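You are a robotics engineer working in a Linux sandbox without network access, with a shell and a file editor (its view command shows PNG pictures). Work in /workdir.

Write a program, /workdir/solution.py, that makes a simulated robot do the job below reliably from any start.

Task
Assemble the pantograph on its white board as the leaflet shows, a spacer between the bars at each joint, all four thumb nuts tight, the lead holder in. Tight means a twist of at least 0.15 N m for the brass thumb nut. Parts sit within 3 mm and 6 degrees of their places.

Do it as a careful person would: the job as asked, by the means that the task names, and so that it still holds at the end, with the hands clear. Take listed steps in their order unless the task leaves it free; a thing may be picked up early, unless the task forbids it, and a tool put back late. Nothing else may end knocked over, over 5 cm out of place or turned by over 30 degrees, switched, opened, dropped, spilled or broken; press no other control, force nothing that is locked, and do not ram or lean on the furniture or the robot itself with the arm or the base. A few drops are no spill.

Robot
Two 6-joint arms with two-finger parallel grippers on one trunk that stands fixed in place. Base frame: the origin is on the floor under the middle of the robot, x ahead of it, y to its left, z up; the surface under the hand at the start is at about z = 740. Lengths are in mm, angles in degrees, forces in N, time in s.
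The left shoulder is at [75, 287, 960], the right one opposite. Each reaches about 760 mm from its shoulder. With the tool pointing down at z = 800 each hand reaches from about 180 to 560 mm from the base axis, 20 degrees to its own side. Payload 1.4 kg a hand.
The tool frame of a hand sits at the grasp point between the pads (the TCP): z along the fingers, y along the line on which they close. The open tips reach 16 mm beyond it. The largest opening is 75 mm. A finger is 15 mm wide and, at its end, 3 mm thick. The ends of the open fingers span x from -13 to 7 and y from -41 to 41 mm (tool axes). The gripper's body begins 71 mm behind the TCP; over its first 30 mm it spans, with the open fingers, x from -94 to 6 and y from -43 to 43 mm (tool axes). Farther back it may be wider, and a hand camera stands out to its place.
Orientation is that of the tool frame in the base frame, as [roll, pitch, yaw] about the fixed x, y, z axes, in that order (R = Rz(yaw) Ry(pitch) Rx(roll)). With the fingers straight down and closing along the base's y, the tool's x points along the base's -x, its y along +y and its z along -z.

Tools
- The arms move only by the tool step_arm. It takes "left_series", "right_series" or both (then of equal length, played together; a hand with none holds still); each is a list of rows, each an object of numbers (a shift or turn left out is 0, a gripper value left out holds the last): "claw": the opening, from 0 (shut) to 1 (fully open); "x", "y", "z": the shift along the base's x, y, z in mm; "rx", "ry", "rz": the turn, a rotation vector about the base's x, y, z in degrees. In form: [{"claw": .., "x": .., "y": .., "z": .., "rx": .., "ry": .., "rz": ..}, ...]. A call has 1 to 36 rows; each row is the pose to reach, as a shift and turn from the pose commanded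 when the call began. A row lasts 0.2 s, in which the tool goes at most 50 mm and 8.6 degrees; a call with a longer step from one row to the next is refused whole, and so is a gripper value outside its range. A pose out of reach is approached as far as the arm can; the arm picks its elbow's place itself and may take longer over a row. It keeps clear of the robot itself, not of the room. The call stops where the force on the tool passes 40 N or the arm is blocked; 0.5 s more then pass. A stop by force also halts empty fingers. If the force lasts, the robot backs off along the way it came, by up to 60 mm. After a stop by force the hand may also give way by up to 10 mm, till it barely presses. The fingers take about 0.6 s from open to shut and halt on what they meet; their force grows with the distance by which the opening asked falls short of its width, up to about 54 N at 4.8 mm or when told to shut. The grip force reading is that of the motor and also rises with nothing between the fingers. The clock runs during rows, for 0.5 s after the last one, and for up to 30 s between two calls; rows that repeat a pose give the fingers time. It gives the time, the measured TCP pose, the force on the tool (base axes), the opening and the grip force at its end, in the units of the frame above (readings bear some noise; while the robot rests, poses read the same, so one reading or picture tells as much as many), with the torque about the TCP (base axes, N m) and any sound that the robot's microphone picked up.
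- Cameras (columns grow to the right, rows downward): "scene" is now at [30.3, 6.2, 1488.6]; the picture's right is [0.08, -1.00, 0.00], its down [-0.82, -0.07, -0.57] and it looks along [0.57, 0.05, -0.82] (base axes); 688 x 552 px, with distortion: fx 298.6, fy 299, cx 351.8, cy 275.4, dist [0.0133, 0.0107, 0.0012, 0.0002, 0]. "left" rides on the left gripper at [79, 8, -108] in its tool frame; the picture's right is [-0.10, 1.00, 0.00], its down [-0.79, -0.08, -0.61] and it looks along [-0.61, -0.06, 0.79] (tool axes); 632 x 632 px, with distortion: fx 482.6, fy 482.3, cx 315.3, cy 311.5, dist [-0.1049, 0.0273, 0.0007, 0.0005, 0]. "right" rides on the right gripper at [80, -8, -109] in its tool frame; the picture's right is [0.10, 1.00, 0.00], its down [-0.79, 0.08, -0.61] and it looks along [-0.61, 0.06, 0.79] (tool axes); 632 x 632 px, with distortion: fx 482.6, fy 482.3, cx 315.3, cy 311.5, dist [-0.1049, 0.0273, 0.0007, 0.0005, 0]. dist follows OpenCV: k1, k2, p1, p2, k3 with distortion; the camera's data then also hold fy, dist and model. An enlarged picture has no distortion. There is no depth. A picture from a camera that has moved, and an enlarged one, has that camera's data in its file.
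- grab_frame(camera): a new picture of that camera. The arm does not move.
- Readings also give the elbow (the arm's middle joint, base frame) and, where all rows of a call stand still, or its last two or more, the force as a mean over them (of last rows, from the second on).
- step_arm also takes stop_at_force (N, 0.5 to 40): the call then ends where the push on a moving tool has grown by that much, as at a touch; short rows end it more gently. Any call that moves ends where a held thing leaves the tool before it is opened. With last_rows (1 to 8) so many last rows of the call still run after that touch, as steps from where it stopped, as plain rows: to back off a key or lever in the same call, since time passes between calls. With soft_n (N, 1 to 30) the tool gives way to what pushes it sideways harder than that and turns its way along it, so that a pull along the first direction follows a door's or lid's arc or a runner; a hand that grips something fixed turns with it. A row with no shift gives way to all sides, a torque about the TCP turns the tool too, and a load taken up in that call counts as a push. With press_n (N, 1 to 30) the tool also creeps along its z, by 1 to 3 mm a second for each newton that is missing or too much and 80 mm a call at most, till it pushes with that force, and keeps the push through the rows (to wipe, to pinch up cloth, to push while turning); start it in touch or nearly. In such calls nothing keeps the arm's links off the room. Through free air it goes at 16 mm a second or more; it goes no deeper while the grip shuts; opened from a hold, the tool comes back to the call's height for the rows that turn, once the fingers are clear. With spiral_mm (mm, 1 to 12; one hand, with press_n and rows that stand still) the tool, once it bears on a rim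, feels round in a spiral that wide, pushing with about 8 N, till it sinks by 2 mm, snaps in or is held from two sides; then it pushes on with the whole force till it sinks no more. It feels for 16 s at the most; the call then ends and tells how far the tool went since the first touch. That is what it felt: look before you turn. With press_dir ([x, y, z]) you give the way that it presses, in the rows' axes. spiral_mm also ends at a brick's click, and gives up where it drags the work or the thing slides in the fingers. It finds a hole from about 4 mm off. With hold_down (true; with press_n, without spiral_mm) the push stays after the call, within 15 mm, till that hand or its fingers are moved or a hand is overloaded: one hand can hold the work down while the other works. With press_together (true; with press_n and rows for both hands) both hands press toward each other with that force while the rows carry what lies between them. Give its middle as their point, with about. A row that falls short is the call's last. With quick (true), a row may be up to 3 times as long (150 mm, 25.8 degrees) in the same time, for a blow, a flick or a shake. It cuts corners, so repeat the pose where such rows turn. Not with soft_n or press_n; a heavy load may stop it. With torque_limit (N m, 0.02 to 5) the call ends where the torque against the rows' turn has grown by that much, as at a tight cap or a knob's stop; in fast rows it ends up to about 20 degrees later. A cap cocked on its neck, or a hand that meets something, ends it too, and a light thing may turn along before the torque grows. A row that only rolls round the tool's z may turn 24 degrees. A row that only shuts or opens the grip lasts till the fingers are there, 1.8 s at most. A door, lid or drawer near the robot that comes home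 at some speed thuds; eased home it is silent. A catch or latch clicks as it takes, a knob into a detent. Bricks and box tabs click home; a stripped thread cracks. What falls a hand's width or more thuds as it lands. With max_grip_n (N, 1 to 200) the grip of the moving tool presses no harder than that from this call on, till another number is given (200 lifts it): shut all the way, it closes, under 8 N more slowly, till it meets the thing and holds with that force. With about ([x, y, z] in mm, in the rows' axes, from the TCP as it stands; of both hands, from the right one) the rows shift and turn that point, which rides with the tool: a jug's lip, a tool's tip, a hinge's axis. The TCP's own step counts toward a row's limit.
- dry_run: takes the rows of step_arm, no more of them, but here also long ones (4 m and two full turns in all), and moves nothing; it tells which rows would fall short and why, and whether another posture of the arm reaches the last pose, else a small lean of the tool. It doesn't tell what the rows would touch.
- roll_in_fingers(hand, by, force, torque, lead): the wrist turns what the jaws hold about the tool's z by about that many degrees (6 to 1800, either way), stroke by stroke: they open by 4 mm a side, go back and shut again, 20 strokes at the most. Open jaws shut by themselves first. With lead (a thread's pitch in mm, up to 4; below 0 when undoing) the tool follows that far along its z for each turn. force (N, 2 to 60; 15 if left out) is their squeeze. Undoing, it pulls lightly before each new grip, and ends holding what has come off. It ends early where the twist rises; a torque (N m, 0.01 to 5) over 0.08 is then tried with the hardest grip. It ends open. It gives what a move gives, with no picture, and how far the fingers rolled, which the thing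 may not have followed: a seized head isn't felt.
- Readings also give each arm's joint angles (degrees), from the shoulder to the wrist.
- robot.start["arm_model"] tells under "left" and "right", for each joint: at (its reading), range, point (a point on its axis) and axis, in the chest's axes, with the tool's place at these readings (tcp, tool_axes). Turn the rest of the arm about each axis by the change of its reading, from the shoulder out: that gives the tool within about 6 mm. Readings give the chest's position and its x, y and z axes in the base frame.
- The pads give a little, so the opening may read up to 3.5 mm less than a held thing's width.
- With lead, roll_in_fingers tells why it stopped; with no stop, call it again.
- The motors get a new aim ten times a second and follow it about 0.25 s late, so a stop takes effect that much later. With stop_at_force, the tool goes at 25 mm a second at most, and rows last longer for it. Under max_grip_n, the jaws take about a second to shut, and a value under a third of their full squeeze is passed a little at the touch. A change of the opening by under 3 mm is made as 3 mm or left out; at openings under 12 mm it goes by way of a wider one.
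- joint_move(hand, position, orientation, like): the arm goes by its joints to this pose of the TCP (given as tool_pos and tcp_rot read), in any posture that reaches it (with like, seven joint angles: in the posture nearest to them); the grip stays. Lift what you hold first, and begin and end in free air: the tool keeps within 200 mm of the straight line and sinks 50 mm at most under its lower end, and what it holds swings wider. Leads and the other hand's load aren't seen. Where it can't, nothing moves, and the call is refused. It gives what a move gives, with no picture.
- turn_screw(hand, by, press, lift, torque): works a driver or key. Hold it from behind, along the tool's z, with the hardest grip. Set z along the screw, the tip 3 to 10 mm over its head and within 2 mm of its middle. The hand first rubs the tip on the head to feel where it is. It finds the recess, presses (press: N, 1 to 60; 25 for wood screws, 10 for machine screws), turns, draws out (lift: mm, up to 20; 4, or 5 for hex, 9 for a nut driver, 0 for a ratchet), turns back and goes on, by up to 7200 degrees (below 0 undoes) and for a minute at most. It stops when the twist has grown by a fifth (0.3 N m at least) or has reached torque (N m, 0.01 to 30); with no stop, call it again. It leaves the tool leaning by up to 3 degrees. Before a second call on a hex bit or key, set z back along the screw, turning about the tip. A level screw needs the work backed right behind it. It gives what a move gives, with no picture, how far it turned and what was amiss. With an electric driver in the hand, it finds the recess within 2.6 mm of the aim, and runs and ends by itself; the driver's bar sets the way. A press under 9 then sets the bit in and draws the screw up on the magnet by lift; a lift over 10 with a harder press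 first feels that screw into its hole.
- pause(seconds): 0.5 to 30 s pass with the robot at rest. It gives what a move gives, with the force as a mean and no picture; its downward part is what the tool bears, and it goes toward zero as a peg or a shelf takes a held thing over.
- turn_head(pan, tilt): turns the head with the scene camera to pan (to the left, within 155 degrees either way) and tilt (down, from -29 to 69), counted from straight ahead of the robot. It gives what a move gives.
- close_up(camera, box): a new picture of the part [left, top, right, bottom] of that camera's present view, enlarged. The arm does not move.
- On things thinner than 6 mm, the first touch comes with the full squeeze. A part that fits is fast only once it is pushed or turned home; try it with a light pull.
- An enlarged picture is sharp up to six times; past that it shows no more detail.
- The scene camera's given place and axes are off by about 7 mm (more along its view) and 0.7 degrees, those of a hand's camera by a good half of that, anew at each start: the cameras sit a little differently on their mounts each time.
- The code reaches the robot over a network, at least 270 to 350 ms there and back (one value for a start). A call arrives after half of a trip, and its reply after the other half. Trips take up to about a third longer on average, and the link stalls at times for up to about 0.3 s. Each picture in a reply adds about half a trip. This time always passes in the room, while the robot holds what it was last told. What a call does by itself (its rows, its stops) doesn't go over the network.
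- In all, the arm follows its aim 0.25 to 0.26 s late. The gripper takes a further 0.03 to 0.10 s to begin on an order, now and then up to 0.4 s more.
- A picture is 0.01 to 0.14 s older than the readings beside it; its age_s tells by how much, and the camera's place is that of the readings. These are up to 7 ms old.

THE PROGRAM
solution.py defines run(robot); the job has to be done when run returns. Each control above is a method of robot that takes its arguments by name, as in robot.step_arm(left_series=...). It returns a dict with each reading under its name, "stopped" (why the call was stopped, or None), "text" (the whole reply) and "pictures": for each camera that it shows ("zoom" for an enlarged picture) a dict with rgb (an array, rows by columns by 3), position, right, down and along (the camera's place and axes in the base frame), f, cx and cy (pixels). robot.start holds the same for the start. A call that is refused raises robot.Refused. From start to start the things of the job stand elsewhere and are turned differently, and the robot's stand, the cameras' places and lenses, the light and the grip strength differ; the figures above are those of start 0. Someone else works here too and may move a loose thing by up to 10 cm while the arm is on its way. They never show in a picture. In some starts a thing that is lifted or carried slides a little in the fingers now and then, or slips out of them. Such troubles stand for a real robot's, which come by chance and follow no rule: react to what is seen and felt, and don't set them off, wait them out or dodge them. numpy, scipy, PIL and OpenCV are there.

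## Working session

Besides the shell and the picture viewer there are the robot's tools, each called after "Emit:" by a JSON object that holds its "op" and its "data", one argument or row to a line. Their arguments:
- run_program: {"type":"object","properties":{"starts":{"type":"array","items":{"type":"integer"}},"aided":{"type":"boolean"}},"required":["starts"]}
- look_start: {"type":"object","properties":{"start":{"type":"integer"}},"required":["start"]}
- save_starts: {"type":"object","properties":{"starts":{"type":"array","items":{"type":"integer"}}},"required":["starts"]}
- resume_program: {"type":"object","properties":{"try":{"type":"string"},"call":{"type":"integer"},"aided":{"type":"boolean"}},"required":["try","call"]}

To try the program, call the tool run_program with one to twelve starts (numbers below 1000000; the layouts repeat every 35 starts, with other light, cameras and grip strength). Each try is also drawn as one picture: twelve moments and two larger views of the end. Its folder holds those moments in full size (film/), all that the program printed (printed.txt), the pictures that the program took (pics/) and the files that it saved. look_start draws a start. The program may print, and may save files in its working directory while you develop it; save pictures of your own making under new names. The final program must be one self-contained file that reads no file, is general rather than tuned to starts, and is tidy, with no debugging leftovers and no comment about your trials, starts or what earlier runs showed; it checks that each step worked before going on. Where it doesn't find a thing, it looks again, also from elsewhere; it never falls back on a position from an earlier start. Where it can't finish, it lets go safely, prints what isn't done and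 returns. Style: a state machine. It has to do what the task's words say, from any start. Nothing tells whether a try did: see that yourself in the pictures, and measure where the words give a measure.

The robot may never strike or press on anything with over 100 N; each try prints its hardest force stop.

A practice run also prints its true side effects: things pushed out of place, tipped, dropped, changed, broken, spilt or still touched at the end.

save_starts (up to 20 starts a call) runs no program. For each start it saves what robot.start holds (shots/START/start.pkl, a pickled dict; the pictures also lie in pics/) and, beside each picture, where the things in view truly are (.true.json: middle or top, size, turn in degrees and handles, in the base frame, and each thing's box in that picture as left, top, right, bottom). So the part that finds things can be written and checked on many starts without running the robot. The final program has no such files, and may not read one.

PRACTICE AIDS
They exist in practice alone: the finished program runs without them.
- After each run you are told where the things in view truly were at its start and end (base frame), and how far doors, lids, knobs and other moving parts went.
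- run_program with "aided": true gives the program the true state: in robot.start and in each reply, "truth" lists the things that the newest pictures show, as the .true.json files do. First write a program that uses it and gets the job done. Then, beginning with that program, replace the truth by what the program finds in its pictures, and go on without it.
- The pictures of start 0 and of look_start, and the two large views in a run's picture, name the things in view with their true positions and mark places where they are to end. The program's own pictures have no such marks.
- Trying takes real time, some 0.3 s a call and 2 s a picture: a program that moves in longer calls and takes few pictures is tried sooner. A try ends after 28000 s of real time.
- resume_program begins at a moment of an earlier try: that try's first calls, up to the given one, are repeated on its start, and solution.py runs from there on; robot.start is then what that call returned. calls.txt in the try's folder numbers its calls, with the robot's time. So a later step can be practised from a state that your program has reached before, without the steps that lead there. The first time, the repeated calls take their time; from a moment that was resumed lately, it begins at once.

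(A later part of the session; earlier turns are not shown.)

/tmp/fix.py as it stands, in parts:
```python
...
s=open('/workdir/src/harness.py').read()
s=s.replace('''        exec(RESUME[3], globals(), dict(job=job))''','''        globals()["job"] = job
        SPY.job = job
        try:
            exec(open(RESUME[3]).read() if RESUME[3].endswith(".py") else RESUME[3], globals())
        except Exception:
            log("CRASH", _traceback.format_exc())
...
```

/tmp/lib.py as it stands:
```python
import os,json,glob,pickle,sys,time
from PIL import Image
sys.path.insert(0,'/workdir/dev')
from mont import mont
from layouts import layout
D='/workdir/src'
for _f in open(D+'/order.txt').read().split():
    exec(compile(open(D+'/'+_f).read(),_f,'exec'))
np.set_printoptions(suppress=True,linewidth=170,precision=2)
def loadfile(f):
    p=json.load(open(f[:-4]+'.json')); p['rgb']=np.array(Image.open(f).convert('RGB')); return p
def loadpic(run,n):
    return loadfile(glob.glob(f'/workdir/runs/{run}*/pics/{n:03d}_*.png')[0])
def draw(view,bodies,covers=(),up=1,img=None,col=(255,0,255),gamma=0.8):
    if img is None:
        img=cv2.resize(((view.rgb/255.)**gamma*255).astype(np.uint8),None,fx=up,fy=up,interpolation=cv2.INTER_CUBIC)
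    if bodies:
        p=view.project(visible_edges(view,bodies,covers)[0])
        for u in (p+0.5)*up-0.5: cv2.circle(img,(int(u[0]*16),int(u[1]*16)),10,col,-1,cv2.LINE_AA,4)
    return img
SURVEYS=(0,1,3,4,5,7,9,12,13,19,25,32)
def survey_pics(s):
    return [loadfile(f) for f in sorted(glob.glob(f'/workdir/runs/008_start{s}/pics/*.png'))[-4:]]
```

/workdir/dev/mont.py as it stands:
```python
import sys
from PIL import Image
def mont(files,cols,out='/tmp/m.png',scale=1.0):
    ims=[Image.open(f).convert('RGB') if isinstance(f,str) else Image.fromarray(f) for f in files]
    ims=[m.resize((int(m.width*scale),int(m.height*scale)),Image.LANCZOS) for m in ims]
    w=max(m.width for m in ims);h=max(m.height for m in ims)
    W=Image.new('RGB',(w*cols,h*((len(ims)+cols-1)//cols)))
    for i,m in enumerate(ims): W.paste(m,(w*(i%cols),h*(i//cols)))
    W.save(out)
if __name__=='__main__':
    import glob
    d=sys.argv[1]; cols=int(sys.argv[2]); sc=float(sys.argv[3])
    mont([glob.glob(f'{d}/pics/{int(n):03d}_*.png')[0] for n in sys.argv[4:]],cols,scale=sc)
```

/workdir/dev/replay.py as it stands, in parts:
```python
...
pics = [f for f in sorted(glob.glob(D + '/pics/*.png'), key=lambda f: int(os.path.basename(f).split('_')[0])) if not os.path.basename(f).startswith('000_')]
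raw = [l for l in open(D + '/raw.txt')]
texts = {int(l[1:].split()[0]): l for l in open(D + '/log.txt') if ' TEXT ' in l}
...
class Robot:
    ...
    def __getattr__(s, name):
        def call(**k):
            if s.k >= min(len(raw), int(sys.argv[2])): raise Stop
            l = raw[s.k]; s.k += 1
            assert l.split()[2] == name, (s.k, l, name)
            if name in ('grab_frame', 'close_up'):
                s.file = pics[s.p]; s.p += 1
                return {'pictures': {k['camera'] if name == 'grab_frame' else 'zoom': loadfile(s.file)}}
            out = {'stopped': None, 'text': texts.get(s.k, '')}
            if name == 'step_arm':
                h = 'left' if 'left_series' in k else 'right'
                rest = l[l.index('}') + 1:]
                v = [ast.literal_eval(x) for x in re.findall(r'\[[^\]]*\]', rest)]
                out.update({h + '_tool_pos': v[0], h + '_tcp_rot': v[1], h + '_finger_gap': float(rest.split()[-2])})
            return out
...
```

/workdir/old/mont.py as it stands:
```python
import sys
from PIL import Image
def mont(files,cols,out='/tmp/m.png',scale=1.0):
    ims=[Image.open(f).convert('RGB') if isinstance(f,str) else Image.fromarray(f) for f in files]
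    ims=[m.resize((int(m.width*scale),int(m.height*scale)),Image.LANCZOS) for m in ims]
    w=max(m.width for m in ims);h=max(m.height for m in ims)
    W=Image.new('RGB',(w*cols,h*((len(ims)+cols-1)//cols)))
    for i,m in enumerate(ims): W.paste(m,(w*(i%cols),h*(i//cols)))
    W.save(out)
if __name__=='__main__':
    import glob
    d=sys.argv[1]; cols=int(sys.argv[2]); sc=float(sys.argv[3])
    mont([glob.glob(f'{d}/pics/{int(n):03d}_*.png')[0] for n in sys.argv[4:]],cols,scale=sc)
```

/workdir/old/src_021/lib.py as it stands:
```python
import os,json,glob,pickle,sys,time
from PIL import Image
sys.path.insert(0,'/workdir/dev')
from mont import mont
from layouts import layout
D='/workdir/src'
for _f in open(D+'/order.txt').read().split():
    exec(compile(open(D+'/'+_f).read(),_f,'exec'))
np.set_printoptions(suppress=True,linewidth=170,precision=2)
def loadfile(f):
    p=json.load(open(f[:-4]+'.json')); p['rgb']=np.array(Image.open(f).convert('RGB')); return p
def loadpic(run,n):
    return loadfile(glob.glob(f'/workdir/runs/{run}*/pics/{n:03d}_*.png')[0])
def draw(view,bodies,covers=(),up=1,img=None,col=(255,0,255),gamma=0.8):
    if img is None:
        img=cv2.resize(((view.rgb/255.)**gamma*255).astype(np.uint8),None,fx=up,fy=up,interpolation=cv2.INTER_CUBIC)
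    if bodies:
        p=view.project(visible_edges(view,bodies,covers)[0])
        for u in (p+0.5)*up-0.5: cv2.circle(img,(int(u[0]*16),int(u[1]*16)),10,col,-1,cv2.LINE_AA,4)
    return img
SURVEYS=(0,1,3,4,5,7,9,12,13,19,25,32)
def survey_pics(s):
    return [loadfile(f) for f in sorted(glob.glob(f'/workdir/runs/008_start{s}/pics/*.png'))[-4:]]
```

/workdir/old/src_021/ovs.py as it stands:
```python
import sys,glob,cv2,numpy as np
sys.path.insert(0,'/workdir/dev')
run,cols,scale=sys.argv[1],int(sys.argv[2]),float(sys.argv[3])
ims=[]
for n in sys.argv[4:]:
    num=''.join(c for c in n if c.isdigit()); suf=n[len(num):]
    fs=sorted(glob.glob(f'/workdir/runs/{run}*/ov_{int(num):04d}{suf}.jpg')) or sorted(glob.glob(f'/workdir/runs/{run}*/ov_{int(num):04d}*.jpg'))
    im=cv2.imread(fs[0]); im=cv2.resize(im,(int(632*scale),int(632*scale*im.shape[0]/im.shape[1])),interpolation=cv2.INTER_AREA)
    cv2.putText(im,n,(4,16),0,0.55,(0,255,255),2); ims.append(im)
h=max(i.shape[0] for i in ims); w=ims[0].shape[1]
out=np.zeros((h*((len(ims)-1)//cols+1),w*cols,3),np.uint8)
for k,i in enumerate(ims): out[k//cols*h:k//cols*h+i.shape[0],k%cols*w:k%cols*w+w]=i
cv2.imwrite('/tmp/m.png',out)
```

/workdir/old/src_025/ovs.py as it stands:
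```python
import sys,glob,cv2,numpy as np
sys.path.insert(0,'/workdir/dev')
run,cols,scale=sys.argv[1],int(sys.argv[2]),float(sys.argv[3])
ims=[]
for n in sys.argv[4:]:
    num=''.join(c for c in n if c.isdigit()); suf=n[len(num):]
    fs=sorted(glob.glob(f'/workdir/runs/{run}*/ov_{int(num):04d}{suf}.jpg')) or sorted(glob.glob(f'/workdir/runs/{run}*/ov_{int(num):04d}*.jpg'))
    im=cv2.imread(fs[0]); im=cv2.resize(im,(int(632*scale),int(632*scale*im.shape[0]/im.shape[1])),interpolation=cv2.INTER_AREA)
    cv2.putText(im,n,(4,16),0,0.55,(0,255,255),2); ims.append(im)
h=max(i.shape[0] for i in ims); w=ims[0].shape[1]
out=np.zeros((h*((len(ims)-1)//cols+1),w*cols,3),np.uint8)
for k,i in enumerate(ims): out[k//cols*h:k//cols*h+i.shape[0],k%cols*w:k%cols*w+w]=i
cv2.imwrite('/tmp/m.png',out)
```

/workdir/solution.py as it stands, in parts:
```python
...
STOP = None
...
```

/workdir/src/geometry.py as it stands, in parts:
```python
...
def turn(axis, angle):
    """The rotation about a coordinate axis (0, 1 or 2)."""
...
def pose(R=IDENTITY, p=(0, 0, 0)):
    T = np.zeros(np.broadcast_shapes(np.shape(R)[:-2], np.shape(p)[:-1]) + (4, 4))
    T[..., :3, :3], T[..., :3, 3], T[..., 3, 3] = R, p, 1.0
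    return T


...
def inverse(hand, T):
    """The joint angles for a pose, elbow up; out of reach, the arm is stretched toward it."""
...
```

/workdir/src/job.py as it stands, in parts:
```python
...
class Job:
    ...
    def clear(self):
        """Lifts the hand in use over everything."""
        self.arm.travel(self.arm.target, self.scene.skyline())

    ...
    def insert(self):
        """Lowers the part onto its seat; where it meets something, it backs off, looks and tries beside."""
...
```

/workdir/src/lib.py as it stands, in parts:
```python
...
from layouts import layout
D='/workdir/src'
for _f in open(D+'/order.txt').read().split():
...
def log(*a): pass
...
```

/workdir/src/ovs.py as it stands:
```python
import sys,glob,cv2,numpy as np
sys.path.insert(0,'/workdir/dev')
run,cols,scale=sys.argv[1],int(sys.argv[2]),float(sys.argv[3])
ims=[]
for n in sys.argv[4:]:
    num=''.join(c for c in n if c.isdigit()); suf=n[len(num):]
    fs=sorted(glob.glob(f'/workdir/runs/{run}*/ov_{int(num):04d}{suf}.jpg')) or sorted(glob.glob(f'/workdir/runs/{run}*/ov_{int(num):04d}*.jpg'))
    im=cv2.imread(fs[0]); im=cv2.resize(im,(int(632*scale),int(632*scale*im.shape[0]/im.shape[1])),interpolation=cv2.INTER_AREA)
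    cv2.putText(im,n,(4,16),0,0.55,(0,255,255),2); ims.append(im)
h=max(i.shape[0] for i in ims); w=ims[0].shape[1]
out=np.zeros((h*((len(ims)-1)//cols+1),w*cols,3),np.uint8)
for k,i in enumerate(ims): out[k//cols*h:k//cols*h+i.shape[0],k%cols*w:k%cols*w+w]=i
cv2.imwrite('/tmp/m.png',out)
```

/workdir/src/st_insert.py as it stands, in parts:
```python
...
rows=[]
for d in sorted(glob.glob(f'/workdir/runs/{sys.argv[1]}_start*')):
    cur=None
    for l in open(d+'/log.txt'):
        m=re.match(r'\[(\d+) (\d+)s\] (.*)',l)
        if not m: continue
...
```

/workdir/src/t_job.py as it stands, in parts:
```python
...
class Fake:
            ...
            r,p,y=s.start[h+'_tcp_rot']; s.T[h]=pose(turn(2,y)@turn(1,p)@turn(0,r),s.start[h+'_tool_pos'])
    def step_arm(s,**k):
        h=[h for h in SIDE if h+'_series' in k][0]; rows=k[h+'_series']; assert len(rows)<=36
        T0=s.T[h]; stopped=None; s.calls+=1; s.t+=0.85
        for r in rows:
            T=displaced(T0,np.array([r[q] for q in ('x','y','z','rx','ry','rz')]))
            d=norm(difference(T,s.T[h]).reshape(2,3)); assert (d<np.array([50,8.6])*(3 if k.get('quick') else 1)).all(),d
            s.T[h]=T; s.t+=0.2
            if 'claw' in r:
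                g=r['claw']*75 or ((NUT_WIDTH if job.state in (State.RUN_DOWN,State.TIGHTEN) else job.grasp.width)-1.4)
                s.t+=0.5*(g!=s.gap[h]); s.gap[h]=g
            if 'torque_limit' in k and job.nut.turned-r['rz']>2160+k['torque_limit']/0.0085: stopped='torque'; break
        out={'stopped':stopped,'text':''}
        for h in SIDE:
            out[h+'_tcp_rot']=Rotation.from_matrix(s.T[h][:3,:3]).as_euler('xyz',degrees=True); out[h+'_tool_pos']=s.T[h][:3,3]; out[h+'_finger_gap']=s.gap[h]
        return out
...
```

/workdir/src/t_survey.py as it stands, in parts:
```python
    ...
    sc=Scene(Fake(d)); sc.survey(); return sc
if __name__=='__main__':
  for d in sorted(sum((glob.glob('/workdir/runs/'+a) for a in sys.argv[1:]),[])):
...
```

View /tmp/m.png

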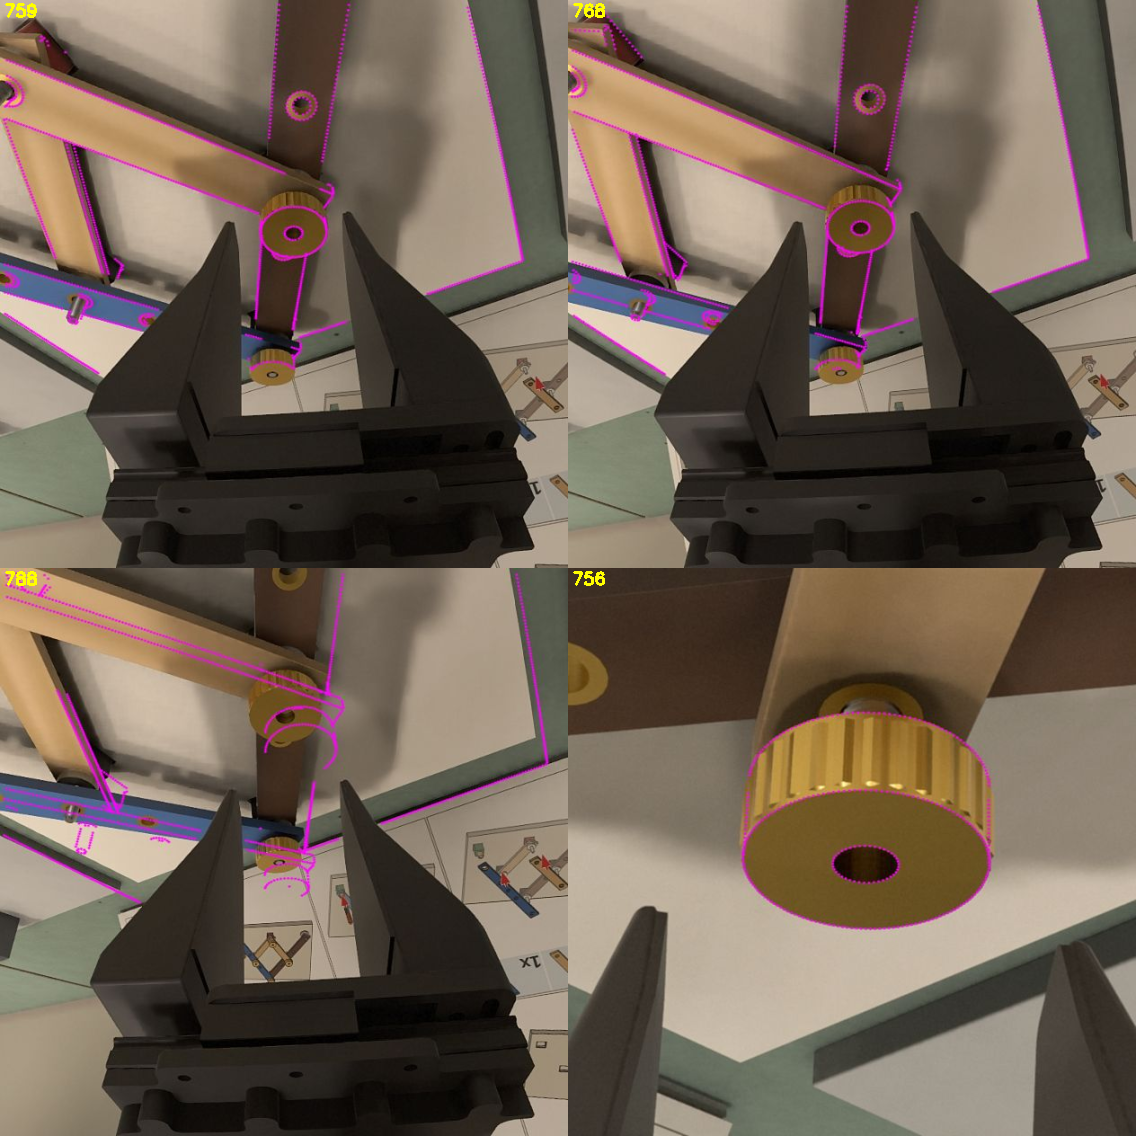

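```bash
cd /workdir; cat > src/st_elbow.py <<'E'
import sys,glob,re
sys.path.insert(0,'/workdir/src')
from lib import *
def raw(d):
    out={}
    for l in open(d+'/raw.txt'):
        if 'step_arm' not in l: continue
        c=int(l.split()[0]); h='left' if 'left_series' in l else 'right'
        v=re.findall(r'\[([^\]]*)\]',l); p,r,F=[np.array(eval(x)) for x in v[:3]]
        T=pose(turn(2,r[2])@turn(1,r[1])@turn(0,r[0]),p)
        out[c]=(h,T,inverse(h,T),F)
    return out
if __name__=='__main__':
  np.set_printoptions(suppress=True,precision=1,linewidth=200)
  for d in sorted(glob.glob(f'/workdir/runs/{sys.argv[1]}_start*')):
    R=raw(d); S=[]
    def flush():
        if S:
            q=np.array([s[0] for s in S]); e=np.array([s[1] for s in S])
            print(d[-3:],head,'n',len(S),'q3',q[:,2].round()[[0,-1]],'err mean',e.mean(0)[:3],'false',stops)
        S.clear()
    for l in open(d+'/log.txt'):
        m=re.match(r'\[(\d+) (\d+)s\] (.*)',l)
        if not m: continue
        c,r=int(m[1]),m[3]
        if 'TEXT' in r and 'force' in r: print('   STOP',d[-3:],c,R[c][0],R[c][1][:3,3],R[c][2],R[c][3])
        if r.startswith('TIGHTEN'): flush(); head=r[25:].replace(' joint',''); stops=[]
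        if 'stroke' in r:
            if 'False' in r: S.append((R[c][2],np.array([float(x) for x in r[r.rindex('[')+1:-1].split()])))
            elif float(r.split()[1])<2140: stops.append(round(float(r.split()[1])))
    flush()
E
python3 src/st_elbow.py 025
```

```text
t72 top left 29 20.0 n 19 q3 [33. 34.] err mean [-1.4  0.3  4.4] false []
t72 left left 57 0.0 n 9 q3 [86. 86.] err mean [0.5 0.7 1.6] false []
t72 right left 55 10.0 n 10 q3 [59. 59.] err mean [ 0.2 -0.5  2.5] false []
t72 tracer left 57 0.0 n 9 q3 [106. 106.] err mean [-0.6 -0.9  1.6] false []
t81 top left 15 48.0 n 39 q3 [34. 35.] err mean [ 1.8 -0.3  5.8] false []
t81 left left 28 28.0 n 21 q3 [38. 62.] err mean [ 0.8 -0.   3.5] false []
t81 right right 21 44.0 n 27 q3 [43. 44.] err mean [ 3.  -1.2  4.6] false []
t81 tracer left 55 10.0 n 10 q3 [52. 52.] err mean [ 0.3 -0.7  3.9] false []
   STOP t83 50 right [503.5  20.7 843.9] [ 32.7  69.   27.9  69.   69.  -46.6] [-25.9 -14.8  -9.5]
   STOP t86 292 right [ 584.9 -119.8  812.5] [ 21.7  75.6  21.6  76.4 113.7  91.2] [-5.8 -1.7 -0.1]
   STOP t86 305 right [ 645.4 -538.7  771.2] [-21.3  80.6  25.2  41.6 101.6  33.2] [ 2.1 -2.  -2.1]
t86 top right 20 44.0 n 28 q3 [46. 62.] err mean [ 1.2 -1.   8. ] false [1818]
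t86 top right 20 44.0 n 4 q3 [45. 61.] err mean [-0.2 -0.   3.6] false []
   STOP t86 760 left [524.5  57.8 801.6] [26.5 80.5 13.8 76.7 86.7 -0.2] [ 1.5 -0.2  8.2]
t86 left left 57 10.0 n 7 q3 [40. 32.] err mean [-3.   0.1  0.9] false [684]
t87 top left 55 10.0 n 10 q3 [60. 60.] err mean [-1.6  0.   2.8] false []
t87 left left 57 0.0 n 12 q3 [104.  85.] err mean [-0.6 -0.2  1.7] false [1904]
t87 left left 57 0.0 n 1 q3 [86. 86.] err mean [ 0.1 -0.9  2.8] false [2140, 2138]
t87 right left 57 0.0 n 9 q3 [96. 96.] err mean [0.4 0.8 2.3] false []
t87 tracer left 58 0.0 n 9 q3 [126. 127.] err mean [0.5 0.7 2.1] false []
t91 top left 30 20.0 n 19 q3 [34. 48.] err mean [ 0.3 -2.6  6.5] false []
t91 left left 58 0.0 n 9 q3 [87. 87.] err mean [ 0.1 -0.1  3.5] false []
t91 right left 56 10.0 n 11 q3 [56. 55.] err mean [0.3 0.7 2.5] false [2112]
t91 tracer right 56 10.0 n 11 q3 [43. 45.] err mean [ 0.3 -0.1  1.1] false [2119]
t93 top right 21 48.0 n 27 q3 [44. 44.] err mean [0.8 0.9 5.6] false []
t93 left right 24 35.0 n 24 q3 [44. 43.] err mean [2.5 0.8 4.3] false []
t93 right right 40 20.0 n 14 q3 [39. 39.] err mean [1.9 2.2 1.9] false []
t93 tracer right 55 10.0 n 10 q3 [65. 65.] err mean [0.9 0.7 2. ] false []
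t95 top left 23 44.0 n 24 q3 [45. 44.] err mean [ 1.2 -2.3  5.4] false []
t95 left left 56 10.0 n 9 q3 [44. 44.] err mean [-1.3  1.1  2.1] false []
t95 right right 30 28.0 n 18 q3 [42. 45.] err mean [1.6 1.1 3.7] false []
t95 tracer left 57 0.0 n 9 q3 [79. 80.] err mean [-0.   0.5  1.3] false []
t96 top left 56 10.0 n 12 q3 [29. 31.] err mean [-0.6  0.6  3.1] false [1825]
t96 top left 56 10.0 n 4 q3 [30. 28.] err mean [-0.5 -0.7  3.2] false [2020]
t96 left left 58 0.0 n 7 q3 [99. 75.] err mean [-0.7  0.3  0.7] false [761]
t96 left left 58 0.0 n 7 q3 [96. 75.] err mean [-0.6 -0.3  1.8] false [2112]
t96 right right 55 10.0 n 10 q3 [47. 48.] err mean [-1.5  2.9  3.3] false []
t96 tracer right 55 10.0 n 10 q3 [57. 58.] err mean [-1.3  3.1  2.2] false []
   STOP t97 258 right [ 641.3 -128.3  776.3] [ 14.3  81.5  20.2  51.1  76.8 -20. ] [-18.5  -5.7   3.2]
   STOP t97 260 right [ 587.4 -142.4  777.6] [ 14.2  81.1  18.4  66.6  76.8 -20.1] [-2.  -0.7 -0.6]
   STOP t97 262 right [ 623.8 -132.6  771.7] [ 14.2  80.3  22.6  54.1  76.8 -19.7] [ 1.1  0.2 -2.4]
```

```bash
cd /workdir; awk '$1>=44 && $1<=56' runs/025_start83/raw.txt | cut -c1-200; grep -vE "seen" runs/025_start83/log.txt | awk -F'[][ ]' '$2>=30 && $2<=110' | cut -c1-200; ls runs/025_start83/film
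```

```text
44 147.8 step_arm {'right_series': 9} [552.7, 67.3, 841.8] [179.3, 36.7, -173.7] [4.3, 2.8, 0.7] [-0.01, 0.05, -0.03] 74.7 0.0
45 147.8 grab_frame {'camera': 'right'}
46 153.6 step_arm {'right_series': 13} [549.6, 100.7, 842.4] [178.8, 44.3, -111.8] [4.3, 2.6, -0.3] [0.0, 0.04, -0.02] 74.7 0.1
47 153.6 grab_frame {'camera': 'right'}
48 157.7 step_arm {'right_series': 9} [495.1, 20.0, 843.2] [179.5, 33.2, -74.4] [3.2, 2.8, 1.1] [0.0, -0.01, -0.01] 74.7 0.1
49 157.7 grab_frame {'camera': 'right'}
50 161.2 step_arm {'right_series': 25} [503.5, 20.7, 843.9] [176.1, 24.9, -98.9] [-25.9, -14.8, -9.5] [0.02, -0.06, -0.04] 74.7 0.0
51 168.6 step_arm {'right_series': 29} [190.9, -539.3, 983.7] [-178.9, 15.6, 117.5] [1.6, -1.2, 0.8] [0.03, 0.02, 0.04] 74.7 0.0
52 168.6 grab_frame {'camera': 'scene'}
53 168.6 close_up {'camera': 'scene', 'box': [251, 219, 369, 314]}
54 168.6 close_up {'camera': 'scene', 'box': [135, 206, 301, 338]}
55 168.6 close_up {'camera': 'scene', 'box': [319, 205, 485, 338]}
56 168.6 close_up {'camera': 'scene', 'box': [228, 205, 393, 338]}
[35 120s] right mount [ 4.  -3.3 -3.4 -0.1  0.2 -0.2] 0.8 300
[37 124s] right sight [-18.8   6.7  -8.3  -3.4  -0.8   0.4] [1.9 2.8 0.8 0.8 0.5 0.6] 0.22 667
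[39 130s] right sight [-9.6 -7.3 -7.6  0.1 -0.  -0. ] [1.3 1.9 2.8 0.9 0.3 0.7] 0.28 769
[41 137s] right sight [ -6.5 -24.  -10.3  -4.1   5.    0.1] [1.8 0.9 0.8 0.5 0.7 0.4] 0.5 539
[43 142s] right sight [ 5.6  0.3  9.2  0.  -8.  -0.1] [4.9 4.6 3.9 1.5 2.1 0.6] 0.16 679
[45 148s] right sight [ 6.9  6.1  0.2 -1.3 -4.7  4.6] [1.9 2.5 2.5 1.1 0.6 0.7] 0.28 738
[47 154s] right sight [-14.3 -12.7  -6.5  -5.2  -1.2   1.9] [2.4 1.5 2.3 0.8 0.6 0.4] 0.21 814
[49 158s] right sight [-13.1 -23.4 -13.   -2.    5.    0.4] [0.6 0.4 0.7 0.2 0.2 0.2] 0.88 595
[50 161s] TEXT step_arm ['stopped in row 7 (right hand): the force on the tool passed its limit at 40 N (the readings are from after the stop); the commanded pose is now the measured one']
[50 161s] TROUBLE CALIBRATE the right arm was stopped: stopped in row 7 (right hand): the force on the tool passed its limit at 40 N (the readings are from after the stop); the commanded pose is now t
[50 161s] == RECOVER real 450 cpu 76
[50 161s] == SURVEY real 450 cpu 76
[53 169s] board 0.9 959 [-1.6 -1.6 -0.  -0.   0.  -0.2]
[56 169s] == CHOOSE real 490 cpu 87
[56 169s] == FETCH real 493 cpu 88
[56 169s] FETCH green pencil socket in the pencil pocket right cost 0.51 at [ 580.4 -214.7  763. ] lean 20.09 width 14 skew 0 slack 0.0 roll -0.0
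[58 189s] loose green pencil socket [-9.6 -7.3 -1.9 -0.  -0.  -1.2] 0.86 506 truth [588.0, -209.0, 769.0] tilt 0 yaw 146.0 d [-9.4 -7.2 -1.4] mytilt 0.1
[58 189s] == CHOOSE real 508 cpu 90
[58 189s] == FETCH real 511 cpu 90
[58 189s] FETCH green pencil socket in the pencil pocket right cost 0.66 at [ 570.8 -222.   761.1] lean 20.12 width 20 skew 0 slack 0.0 roll 0.0
[60 195s] loose green pencil socket [-1.8  0.2  0.2 -0.1  0.2  1. ] 0.86 424 truth [588.0, -209.0, 769.0] tilt 0 yaw 146.0 d [-11.1  -6.9  -1.2] mytilt 0.1
[62 199s]    settle [-2.1 -1.6  1.3  0.6  0.2 -0.3]
[63 200s]    settle [-1.4 -0.8 -0.   0.3  0.1 -0.2]
[65 203s] gripped 19.3 [ 0.6 -0.2  0.3  0.2  0.   0.2]
[67 205s] load green pencil socket [-1.4  0.2 -0.5 -0.4 -0.2  0.4] 0.83 343 truth [586.0, -209.0, 827.0] tilt 1 yaw 146.0 d [-10.1  -6.9  -1.1] mytilt 0.3
[67 205s] == CARRY real 542 cpu 94
[67 205s] CARRY True [477.1  17.1 764. ] lean 19.76
[69 210s] load green pencil socket [-0.1  0.   0.1 -0.1  0.   0.1] 0.85 342 truth [489.0, 29.0, 830.0] tilt 1 yaw 180.0 d [-6.2 -6.7 -2.3] mytilt 0.6
[69 210s] == INSERT real 556 cpu 95
[70 210s] board [-6.8 -7.3 -1.  -0.1  0.1  0.2] 0.54 464
[70 210s]   line (0, 0) 6.0 [[4.5, 6.8, 49.2], [4.5, 6.8, 49.2]] [ 0.6  0.2 -0.4]
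[72 216s] board [-1.4 -0.9  0.3  0.  -0.1 -0.1] 0.88 232
[72 216s]   line (0, 0) 6.0 [[0.3, 0.1, -2.1], [0.3, 0.1, -2.1]] [-0.   0.5  0. ]
[74 219s] board [-0.2 -0.   0.3  0.  -0.1 -0.1] 0.86 242
[74 219s]   line (0, 0) 6.0 [[0.6, 0.4, -0.4], [0.6, 0.4, -0.4]] [-0.1 -0.   0. ]
[75 223s]   step 0.0 over 2.79 off [-0.1 -0.4  2.8 -0.1  0.1  0. ] F[1.0, 1.4, 8.2] T[-0.15, 0.19, -0.03] gap 19.3
[76 224s]   pressed [-0.1 -0.4  2.6 -0.   0.   0.1] F[-2.7, -1.8, 6.8] T[-0.14, 0.13, 0.02] gap 19.3
[79 228s] == CHECK real 593 cpu 98
[80 228s] mounted green pencil socket [ 0.9  0.6  0.3 -0.3  0.2  0.4] 0.3 364 truth [496.0, 23.0, 766.0] tilt 71 yaw -180.0 d [-10.    0.7   4.8] mytilt 0.4
[82 232s] board [ 1.4  0.2 -0.3 -0.   0.1 -0.1] 0.65 493
[83 232s] mounted green pencil socket [ 0.7  0.2  0.2 -0.2  0.1  0.6] 0.29 362 truth [496.0, 23.0, 766.0] tilt 71 yaw -180.0 d [-10.3   0.3   4.7] mytilt 0.2
[83 232s] TROUBLE CHECK the green pencil socket does not sit in its place
[83 232s] == RECOVER real 608 cpu 101
[83 232s] == SURVEY real 608 cpu 101
[86 242s] board 0.88 959 [-1.6 -1.6 -0.  -0.   0.  -0.2]
[89 242s] == CHOOSE real 653 cpu 116
[89 242s] == FETCH real 655 cpu 117
[89 242s] FETCH green pencil socket in the pencil pocket right cost 11.43 at [477.   17.5 769.6] lean 14.57 width 20 skew 0 slack 0.0 roll -0.0
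[91 267s] loose green pencil socket [-4.5 -4.   0.9  0.3 -2.8  1.3] 0.7 307 truth [496.0, 23.0, 766.0] tilt 71 yaw -180.0 d [-9.4 -3.5  6.5] mytilt 72.7
[93 272s]    settle [-2.3 -1.4  2.6  0.4  0.6 -0.2]
[94 273s]    settle [-1.7 -1.  -0.2 -0.1  0.3 -0.3]
[96 275s] gripped 19.3 [ 0.2 -0.5  0.2 -0.1  0.   0.1]
[98 277s] load green pencil socket [ 1.5 -0.3  7.3  4.2 -1.1 -0.9] 0.89 319 truth [495.0, 25.0, 816.0] tilt 71 yaw 169.0 d [-5.8 -5.6 -0.9] mytilt 71.3
[98 277s] == CARRY real 692 cpu 119
[98 277s] CARRY False [397.2  20.7 750. ] lean 4.37
[100 283s] load green pencil socket [ 0.   0.   0.  -0.  -0.1  0.2] 0.89 320 truth [416.0, 42.0, 813.0] tilt 88 yaw -135.0 d [-4.4  2.2  0.8] mytilt 88.4
[100 283s] == LAY_DOWN real 704 cpu 119
[106 294s] == FETCH real 723 cpu 120
[106 294s] FETCH green pencil socket in the pencil pocket left cost 6.68 at [397.2  20.7 750. ] lean 44.0 width 20 skew 0 slack 0.0 roll 0.0
[109 307s] loose green pencil socket [ 4.1  0.3 -0.1  0.1 -0.  -1. ] 0.94 421 truth [408.0, 35.0, 750.0] tilt 90 yaw 101.0 d [ 0.  -1.8 -0.1] mytilt 89.9
00_0s.png
01_70s.png
02_101s.png
03_158s.png
04_223s.png
05_283s.png
06_397s.png
07_504s.png
08_695s.png
09_911s.png
10_959s.png
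11_1023s.png
```

```bash
cd /workdir; cat src/camera.py; python3 src/ovs.py 025_start83 3 0.6 37 39 41 43 47 49
```

```text
# ---------------------------------------------------------------- pictures

@dataclass(eq=False)
class View:
    """A picture with its lens, the pose of its camera and what may be in the way in it."""
    rgb: np.ndarray
    camera: np.ndarray
    focal: np.ndarray
    centre: np.ndarray
    dist: np.ndarray
    covers: tuple = ()
    source: "View" = None

    @classmethod
    def of(cls, picture):
        u, _, v = np.linalg.svd(np.column_stack([picture["right"], picture["down"], picture["along"]]))
        return cls(np.asarray(picture["rgb"]), pose(u @ v, picture["position"]),
                   stack(picture["f"], picture.get("fy", picture["f"])), stack(picture["cx"], picture["cy"]),
                   np.asarray(picture.get("dist", np.zeros(5)), float))

    @property
    def eye(self):
        return self.camera[:3, 3]

    @property
    def size(self):
        return np.array(self.rgb.shape[1::-1])

    def tone(self):
        return np.log(cv2.GaussianBlur(self.rgb.astype(np.float32), (0, 0), 0.6) + 40.0)

    def project(self, points):
        """The pixels of points; those behind the camera come to lie far outside the picture."""
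        x, y, z = np.moveaxis(apply(inv(self.camera), points), -1, 0).astype(np.float32)
        x, y = np.where(z > 30, x / np.maximum(z, 30), 9), y / np.maximum(z, 30)
        if self.dist.any():
            (k1, k2, p1, p2, _), r2 = self.dist.tolist(), np.minimum(x * x + y * y, 2.5)
            gain = 1 + (k1 + k2 * r2) * r2 + 2 * (p1 * y + p2 * x)
            x, y = x * gain + p2 * r2, y * gain + p1 * r2
        return np.stack([x * self.focal[0] + self.centre[0], y * self.focal[1] + self.centre[1]], -1)

    def scale(self, point):
        """Pixels to the millimetre at a point."""
        return self.focal[0] / max(apply(inv(self.camera), point)[2], 20.0)

    def frames(self, pixels, border=4):
        (u, v), (width, height) = np.moveaxis(pixels, -1, 0), self.size - 1 - border
        return (u > border) & (v > border) & (u < width) & (v < height)

    def shows(self, points, border=4):
        inside = self.frames(self.project(points), border)
        return inside if self.source is None else inside & self.source.shows(points, border)

    def crop(self, point, span, scale):
        """The picture of a span round a point that a camera turned toward it would take."""
        along = unit(point - self.eye)
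        right = unit(np.cross(self.camera[:3, 1], along))
        camera = pose(np.column_stack([right, np.cross(along, right), along]), self.eye)
        count, distance = int(span * scale), norm(point - self.eye)
        steps = (np.arange(count) - (count - 1) / 2) / scale
        pixels = self.project(apply(camera, stack(steps[None], steps[:, None], distance)))
        rgb = cv2.GaussianBlur(self.rgb, (0, 0), max(0.4 * self.scale(point) / scale - 0.2, 0.1))
        return View(sample(rgb, pixels), camera, np.full(2, scale * distance), np.full(2, (count - 1) / 2),
                    np.zeros(5), self.covers, self)


def sample(image, pixels):
    """The image's values at any array of pixels."""
    listed = np.asarray(pixels, np.float32).reshape(-1, 2)
    padded = np.r_[listed, np.zeros((-len(listed) % 1024 or 1024, 2), np.float32)].reshape(-1, 1024, 2)
    values = cv2.remap(image, padded[..., 0], padded[..., 1], cv2.INTER_LINEAR, borderMode=cv2.BORDER_REPLICATE)
    return values.reshape(padded.size // 2, -1)[:len(listed)].reshape(pixels.shape[:-1] + image.shape[2:])


def take_picture(robot, camera, lens=None, point=None, span=None):
    """A new picture; given a point and the camera's whole view as lens, enlarged to a span round it."""
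    if point is None:
        return View.of(robot.grab_frame(camera=camera)["pictures"][camera])
    half = np.clip(span * lens.scale(point) / lens.size[0], 1 / 6, 0.99) * lens.size / 2
    centre = np.clip(lens.project(point), half, lens.size - half)
    box = [int(round(v)) for v in (*(centre - half), *(centre + half))]
    return View.of(robot.close_up(camera=camera, box=box)["pictures"]["zoom"])


# ---------------------------------------------------------------- fitting edges

INDEPENDENT_POINTS = 30


def visible_edges(view, bodies, covers=(), spacing=4.0):
    """The bodies' edge points that the view shows, with their tangents and ways out."""
    found = []
    for body in bodies:
        stride = int(np.clip(spacing / view.scale(body.pose[:3, 3]) / Shape.STEP, 1, 24))
        points, tangents, outward = body.shape.outline(apply(inv(body.pose), view.eye), stride)
        edges = np.stack([apply(body.pose, points), tangents @ body.pose[:3, :3].T, outward @ body.pose[:3, :3].T])
        found.append(edges[:, edges[0, :, 2] > body.floor])
    edges = np.concatenate(found, 1)
    edges = edges[:, view.shows(edges[0])]
    return edges[:, ~hidden(edges[0], view.eye, [*bodies, *covers, *view.covers])]


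def edge_normals(view, points, tangents):
    pixels = view.project(points)
    return pixels, unit(view.project(points + 0.5 * tangents) - pixels)[..., ::-1] * [-1, 1]


def gradient_products(tone, blur):
    """The structure tensor of the colours, scaled so that a step reads about its height squared."""
    soft, gain = cv2.GaussianBlur(tone, (0, 0), blur), 2.5 * math.hypot(blur, 1.0) / 8
    gx, gy = cv2.Sobel(soft, cv2.CV_32F, 1, 0) * gain, cv2.Sobel(soft, cv2.CV_32F, 0, 1) * gain
    return np.dstack([(gx * gx).mean(2), (gx * gy).mean(2), (gy * gy).mean(2)])


def edge_strength(products, normals):
    """Between 0 and 1: how clearly edges with those normals run there."""
    (xx, xy, yy), (nx, ny) = np.moveaxis(products, -1, 0), np.moveaxis(normals.astype(np.float32), -1, 0)
    across = np.maximum(xx * nx * nx + 2 * xy * nx * ny + yy * ny * ny, 0)
    height, share = np.sqrt(across), across / (xx + yy + 1e-5)
    return height / (height + 0.08) * share * share * share


def nearest_edges(view, pixels, normals, reach):
    """For each point the offset along its normal to the likeliest edge, and that edge's height."""
    steps = np.arange(-reach - 2, reach + 3.0)
    line, along = pixels[:, None] + steps[:, None] * normals[:, None], normals[:, None, ::-1] * [1, -1]
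    profile = np.mean([sample(view.tone, line + k * along) for k in range(-2, 3)], 0)
    slope = np.sqrt(((profile[:, 2:] - profile[:, :-2]) ** 2).mean(2))
    before, middle, after = slope[:, :-2], slope[:, 1:-1], slope[:, 2:]
    height = middle * ((middle >= before) & (middle > after))
    best = np.arange(len(pixels)), (height / (height + 0.1) * np.exp(-0.7 * (steps[2:-2] / reach) ** 2)).argmax(1)
    shift = 0.5 * (before[best] - after[best]) / (before[best] - 2 * middle[best] + after[best] - 1e-9)
    return steps[2:-2][best[1]] + np.clip(shift, -0.5, 0.5), height[best]


@dataclass
class Fit:
    motion: np.ndarray
    vector: np.ndarray
    spread: np.ndarray
    support: float
    count: int


def fit_edges(shots, frame, sigma, start=np.zeros(6), reaches=(8, 6, 4, 3, 2, 2), covers=()):
    """Moves bodies together till their edges lie on those in the pictures.

    A shot is a view and the bodies in it; sigma is the expected size of the motion along and
    about the axes of the frame. The support is the share of edge points that found an edge.
    """
    vector, prior = np.array(start, float), np.diag(np.asarray(sigma, float) ** -2)
    for reach in reaches:
        motion = twist(frame, vector)
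        nudges, rows = twist(frame, vector + 0.05 * np.eye(6)) @ inv(motion), []
        for view, bodies in shots:
            points, tangents, _ = visible_edges(view, moved(bodies, motion), covers)
            pixels, normals = edge_normals(view, points, tangents)
            slopes = ((view.project(apply(nudges, points)) - pixels) * normals).sum(-1) / 0.05
            rows.append(np.column_stack([*slopes, *nearest_edges(view, pixels, normals, reach)]))
        J, miss, height = np.split(np.concatenate(rows), [6, 7], 1)
        if len(J) < 10:
            return Fit(motion, vector, np.asarray(sigma, float), 0.0, len(J))
        step, trust = np.zeros((6, 1)), min(1.0, INDEPENDENT_POINTS / len(J))
        for tolerance in np.geomspace(reach * 0.6, max(0.6, reach * 0.25), 5):
            weight = trust * height ** 2 / (height ** 2 + 0.04 ** 2) / (1 + ((miss - J @ step) / tolerance) ** 2) ** 2
            information = J.T @ (J * weight) + prior
            step = np.linalg.solve(information, J.T @ (weight * miss) - prior @ vector[:, None])
        vector = vector + step[:, 0]
    support = float(np.mean((np.abs(miss - J @ step) < 1.2) & (height > 0.025)))
    return Fit(twist(frame, vector), vector, np.sqrt(np.diag(np.linalg.inv(information))), support, len(J))


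def search_edges(view, bodies, frame, vectors, blur, covers=()):
    """The edge strength that the bodies gather under trial motions; a few edge points weed out the poor ones first."""
    points, tangents, _ = visible_edges(view, bodies, covers)
    products, motions, left = gradient_products(view.tone, blur), twist(frame, vectors), np.arange(len(vectors))
    for count in (48, 200):
        scores, some = np.zeros(len(vectors)), np.linspace(0, len(points) - 1, min(len(points), count)).astype(int)
        for batch in np.array_split(left, len(left) * count // 30000 + 1) if len(points) >= 10 else ():
            trial = apply(motions[batch], points[some])
            pixels, normals = edge_normals(view, trial, apply(pose(motions[batch, :3, :3]), tangents[some]))
            scores[batch] = (edge_strength(sample(products, pixels), normals) * view.frames(pixels)).mean(1)
        left = np.argsort(-scores)[:len(vectors) // 15 + 100]
    return scores


def align(shots, frame, sigma, vectors, blur=2.0, tries=2, covers=(), **options):
    """The best fit from the most promising of the trial motions."""
    scores = sum(search_edges(view, bodies, frame, vectors, blur, covers) for view, bodies in shots)
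    steps, fits = [np.diff(np.unique(values)).min(initial=np.inf) for values in vectors.T], []
    for _ in range(min(tries, len(vectors))):
        start = vectors[scores.argmax()]
        fits.append(fit_edges(shots, frame, sigma, start, covers=covers, **options))
        scores[(np.abs(vectors - start) < 1.5 * np.array(steps)).all(1)] = -1.0
    return max(fits, key=lambda fit: fit.support)
```

View /tmp/m.png

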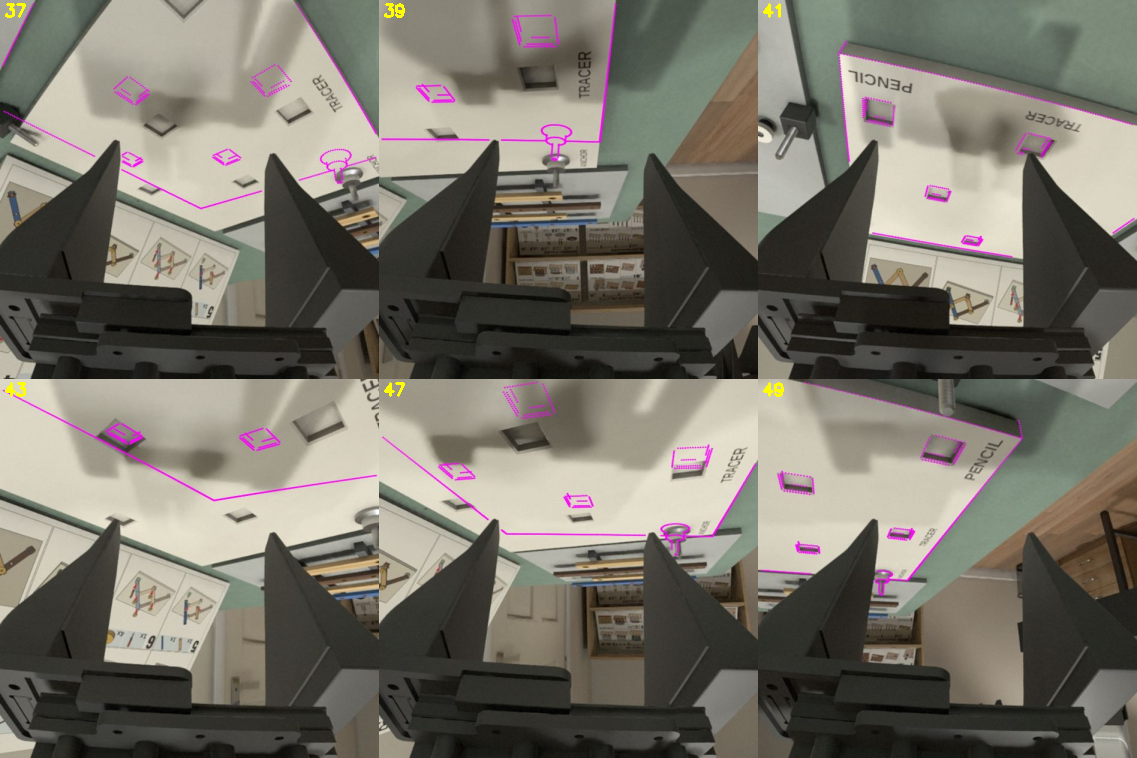

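```bash
cd /workdir; for d in runs/025_start* runs/021* runs/023*; do for h in left right; do echo -n "$(basename $d) $h "; grep -E "$h sight" $d/log.txt | head -1 | sed 's/.*sight \(\[[^]]*\]\).*/\1/' | tr '\n' ' '; grep -E "$h sight" $d/log.txt | awk '{printf "%s ", $(NF-1)}'; echo; done; done 2>/dev/null; cat src/lib.py; cat src/t_board.py; ls runs/025_start83/pics | head; ls runs/025_start83/pics | wc -l
```

```text
025_start70 left [ -9.9  -4.  -10.    1.2   2.9  -4.4] 0.87 0.92 0.95 0.95 0.96 0.95 0.93 0.9 
025_start70 right [-15.   -3.2   0.4   2.6  -2.3  -2.4] 0.86 0.9 0.88 0.87 0.92 0.85 0.88 0.95 
025_start72 left [ 2.6  7.2 -4.6  0.1  0.3 -0. ] 0.9 0.94 0.92 0.95 0.97 0.94 0.92 0.88 
025_start72 right [ 0.1  1.6 -8.   0.4  3.2 -3.8] 0.9 0.92 0.9 0.95 0.99 0.9 0.95 0.97 
025_start81 left [-0.6  5.1 -3.4 -0.5 -1.6  0.5] 0.89 0.89 0.85 0.95 0.93 0.86 0.91 0.9 
025_start81 right [ 1.8 -1.6 -7.7  1.5  4.1 -1.5] 0.91 0.95 0.88 0.96 0.94 0.93 0.9 0.97 
025_start83 left [-9.3 -5.6 -6.   1.1  1.5  2. ] 0.91 0.92 0.94 0.96 0.96 0.96 0.93 0.9 
025_start83 right [-18.8   6.7  -8.3  -3.4  -0.8   0.4] 0.22 0.28 0.5 0.16 0.28 0.21 0.88 
025_start84 left [ 4.5 -6.7 -5.1 -1.1  3.1 -1.3] 0.78 0.84 0.84 0.87 0.84 0.88 0.87 0.81 
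025_start84 right [ 3.4 -9.9 -4.   1.1  1.  -0.4] 0.89 0.98 0.9 0.97 0.97 0.9 0.92 0.97 
025_start86 left [ 3.  -2.5 -5.6  2.   2.   3.7] 0.93 0.95 0.9 0.99 0.97 0.97 0.92 0.88 
025_start86 right [  5.4 -14.5  -7.9   0.5   4.1   1.3] 0.88 0.92 0.89 0.91 0.93 0.94 0.85 0.95 
025_start87 left [-0.2 -2.  -2.7  4.   0.8 -2.1] 0.86 0.92 0.92 0.94 0.97 0.94 0.92 0.9 
025_start87 right [-1.9 -9.1 -7.9  0.1  3.6  1. ] 0.91 0.93 0.91 0.94 0.98 0.92 0.92 0.98 
025_start91 left [-0.2 -8.5 -3.1 -0.8 -3.4  1.1] 0.93 0.93 0.95 0.97 0.95 0.95 0.92 0.93 
025_start91 right [-3.9 -4.2 -7.4  4.5  1.7 -1.9] 0.9 0.93 0.89 0.97 0.99 0.92 0.92 0.99 
025_start93 left [ -9.5 -13.8  -2.5  -3.6  -4.2   1.2] 0.88 0.93 0.89 0.98 0.27 0.96 0.93 0.88 
025_start93 right [  6.  -11.1  -6.8  -2.2   1.5   2.8] 0.9 0.96 0.9 0.94 0.97 0.95 0.91 0.97 
025_start95 left [-7.   3.2 -9.5 -2.   6.5  4.1] 0.93 0.93 0.88 0.92 0.98 0.97 0.97 0.95 
025_start95 right [-7.3 -5.5 -4.5  1.  -0.9 -2.7] 0.88 0.95 0.87 0.96 0.97 0.95 0.93 0.96 
025_start96 left [ 8.6 12.7 -5.3  2.5  2.5 -0.8] 0.84 0.91 0.94 0.93 0.93 0.9 0.94 0.88 
025_start96 right [ 7.9  0.1 -7.8 -0.9  3.5 -0.9] 0.86 0.93 0.88 0.87 0.96 0.9 0.81 0.92 
025_start97 left [ 1.4  4.7 -5.3 -0.2  1.2  2.2] 0.88 0.94 0.86 0.95 0.95 0.95 0.94 0.87 
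025_start97 right [ 3.4 -4.7 -7.3  0.1  3.8 -0.7] 0.83 0.91 0.82 0.82 0.89 0.86 0.79 0.88 
021_start23 left [-6.4  2.1  0.1 -3.7 -4.4  2.2] 0.87 0.43 0.39 0.95 0.89 0.95 0.92 0.88 
021_start23 right [ 2.9  8.7 -7.7 -1.9  1.5  3.1] 0.85 0.93 0.85 0.87 0.89 0.92 0.77 0.87 
021_start31 left [-5.7  9.  -3.4  1.5  0.4  0.9] 0.91 0.95 0.96 0.97 0.95 0.95 0.92 0.9 
021_start31 right [-5.9 -1.5 -6.1 -0.5  3.5  0.5] 0.91 0.95 0.93 0.96 1.0 0.91 0.88 0.97 
023_start23 left 
023_start23 right 
import os,json,glob,pickle,sys,time
from PIL import Image
sys.path.insert(0,'/workdir/dev')
from mont import mont
from layouts import layout
D='/workdir/src'
for _f in open(D+'/order.txt').read().split():
    exec(compile(open(D+'/'+_f).read(),_f,'exec'))
np.set_printoptions(suppress=True,linewidth=170,precision=2)
def loadfile(f):
    p=json.load(open(f[:-4]+'.json')); p['rgb']=np.array(Image.open(f).convert('RGB')); return p
def loadpic(run,n):
    return loadfile(glob.glob(f'/workdir/runs/{run}*/pics/{n:03d}_*.png')[0])
def draw(view,bodies,covers=(),up=1,img=None,col=(255,0,255),gamma=0.8):
    if img is None:
        img=cv2.resize(((view.rgb/255.)**gamma*255).astype(np.uint8),None,fx=up,fy=up,interpolation=cv2.INTER_CUBIC)
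    if bodies:
        p=view.project(visible_edges(view,bodies,covers)[0])
        for u in (p+0.5)*up-0.5: cv2.circle(img,(int(u[0]*16),int(u[1]*16)),10,col,-1,cv2.LINE_AA,4)
    return img
SURVEYS=(0,1,3,4,5,7,9,12,13,19,25,32)
def survey_pics(s):
    return [loadfile(f) for f in sorted(glob.glob(f'/workdir/runs/008_start{s}/pics/*.png'))[-4:]]
class FakeArm:
    def __init__(s,c):
        s.c=c; s.pose=c['pose']; s.gap=c['gap']; s.hand=c['hand']; s.load=None
    @property
    def carried(s): return Body(s.load.shape,s.pose@s.load.pose)
    def look(s,*a):
        v=View.of(loadfile(s.c['file'])); v.camera=s.c['camera']; v.covers=[Body(finger_solids(round(s.gap)),s.pose,1.0)]
        return v
def case(c):
    sc=Scene(None); sc.board=c['board']; sc.mats={globals()[k]:T for k,T in c['mats'].items()}; sc.leaflet=c['leaflet']; sc.front=c['front']; sc.greys=c['greys']
    for p,(T,g) in zip(sc.parts,c['parts']): p.pose=T; p.goal=None if g is None else GOALS[g]
    arm=FakeArm(c); part=None if c['part'] is None else sc.parts[c['part']]
    if c['load'] is not None: arm.load=Body(part.kind.shape,c['load'])
    return sc,arm,part
def cases(run): return pickle.load(open(glob.glob(f'/workdir/cases/{run}*.pkl')[0],'rb'))
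def log(*a): pass
def overlay(*a,**k): pass
def versus(*a): return ''
import sys; sys.path.insert(0,'/workdir/src')
import lib
from lib import *
np.set_printoptions(precision=1)
for run in sys.argv[1:]:
  last=None
  for c in cases(run):
    if c['by']!='sight_board' or c['state']!='INSERT': continue
    sc,arm,part=case(c); seat=GOALS[c['goal']].seat
    if c['goal']!=last: ref=sc.board; print(GOALS[c['goal']].name,c['hand'],round(180-tilt(arm.pose)))
    last=c['goal']
    view,covers=arm.look(),sc.bodies()+([arm.carried] if arm.load else [])
    out=[]
    for sigma in ([4,4,2,.3,.3,1.5],[4,4,.15,.03,.03,1.5],[4,4,.05,.01,.01,1.5]):
        fit=refit(view,sc.assembly(),pose(p=stack(*arm.pose[:2,3],BOARD_TOP)),sigma,grid((8,1),(8,1),0,0,0,(2,.5)),covers)
        d=difference(fit.motion@sc.board@seat,ref@seat); out.append(f'{d} {fit.support:.2f}')
    print('  ',c['call'],round(arm.pose[2,3]),*out,sep=' | ',flush=True)
000_left.json
000_left.png
000_right.json
000_right.png
000_scene.json
000_scene.png
005_scene.json
005_scene.png
006_zoom.json
006_zoom.png
388
```

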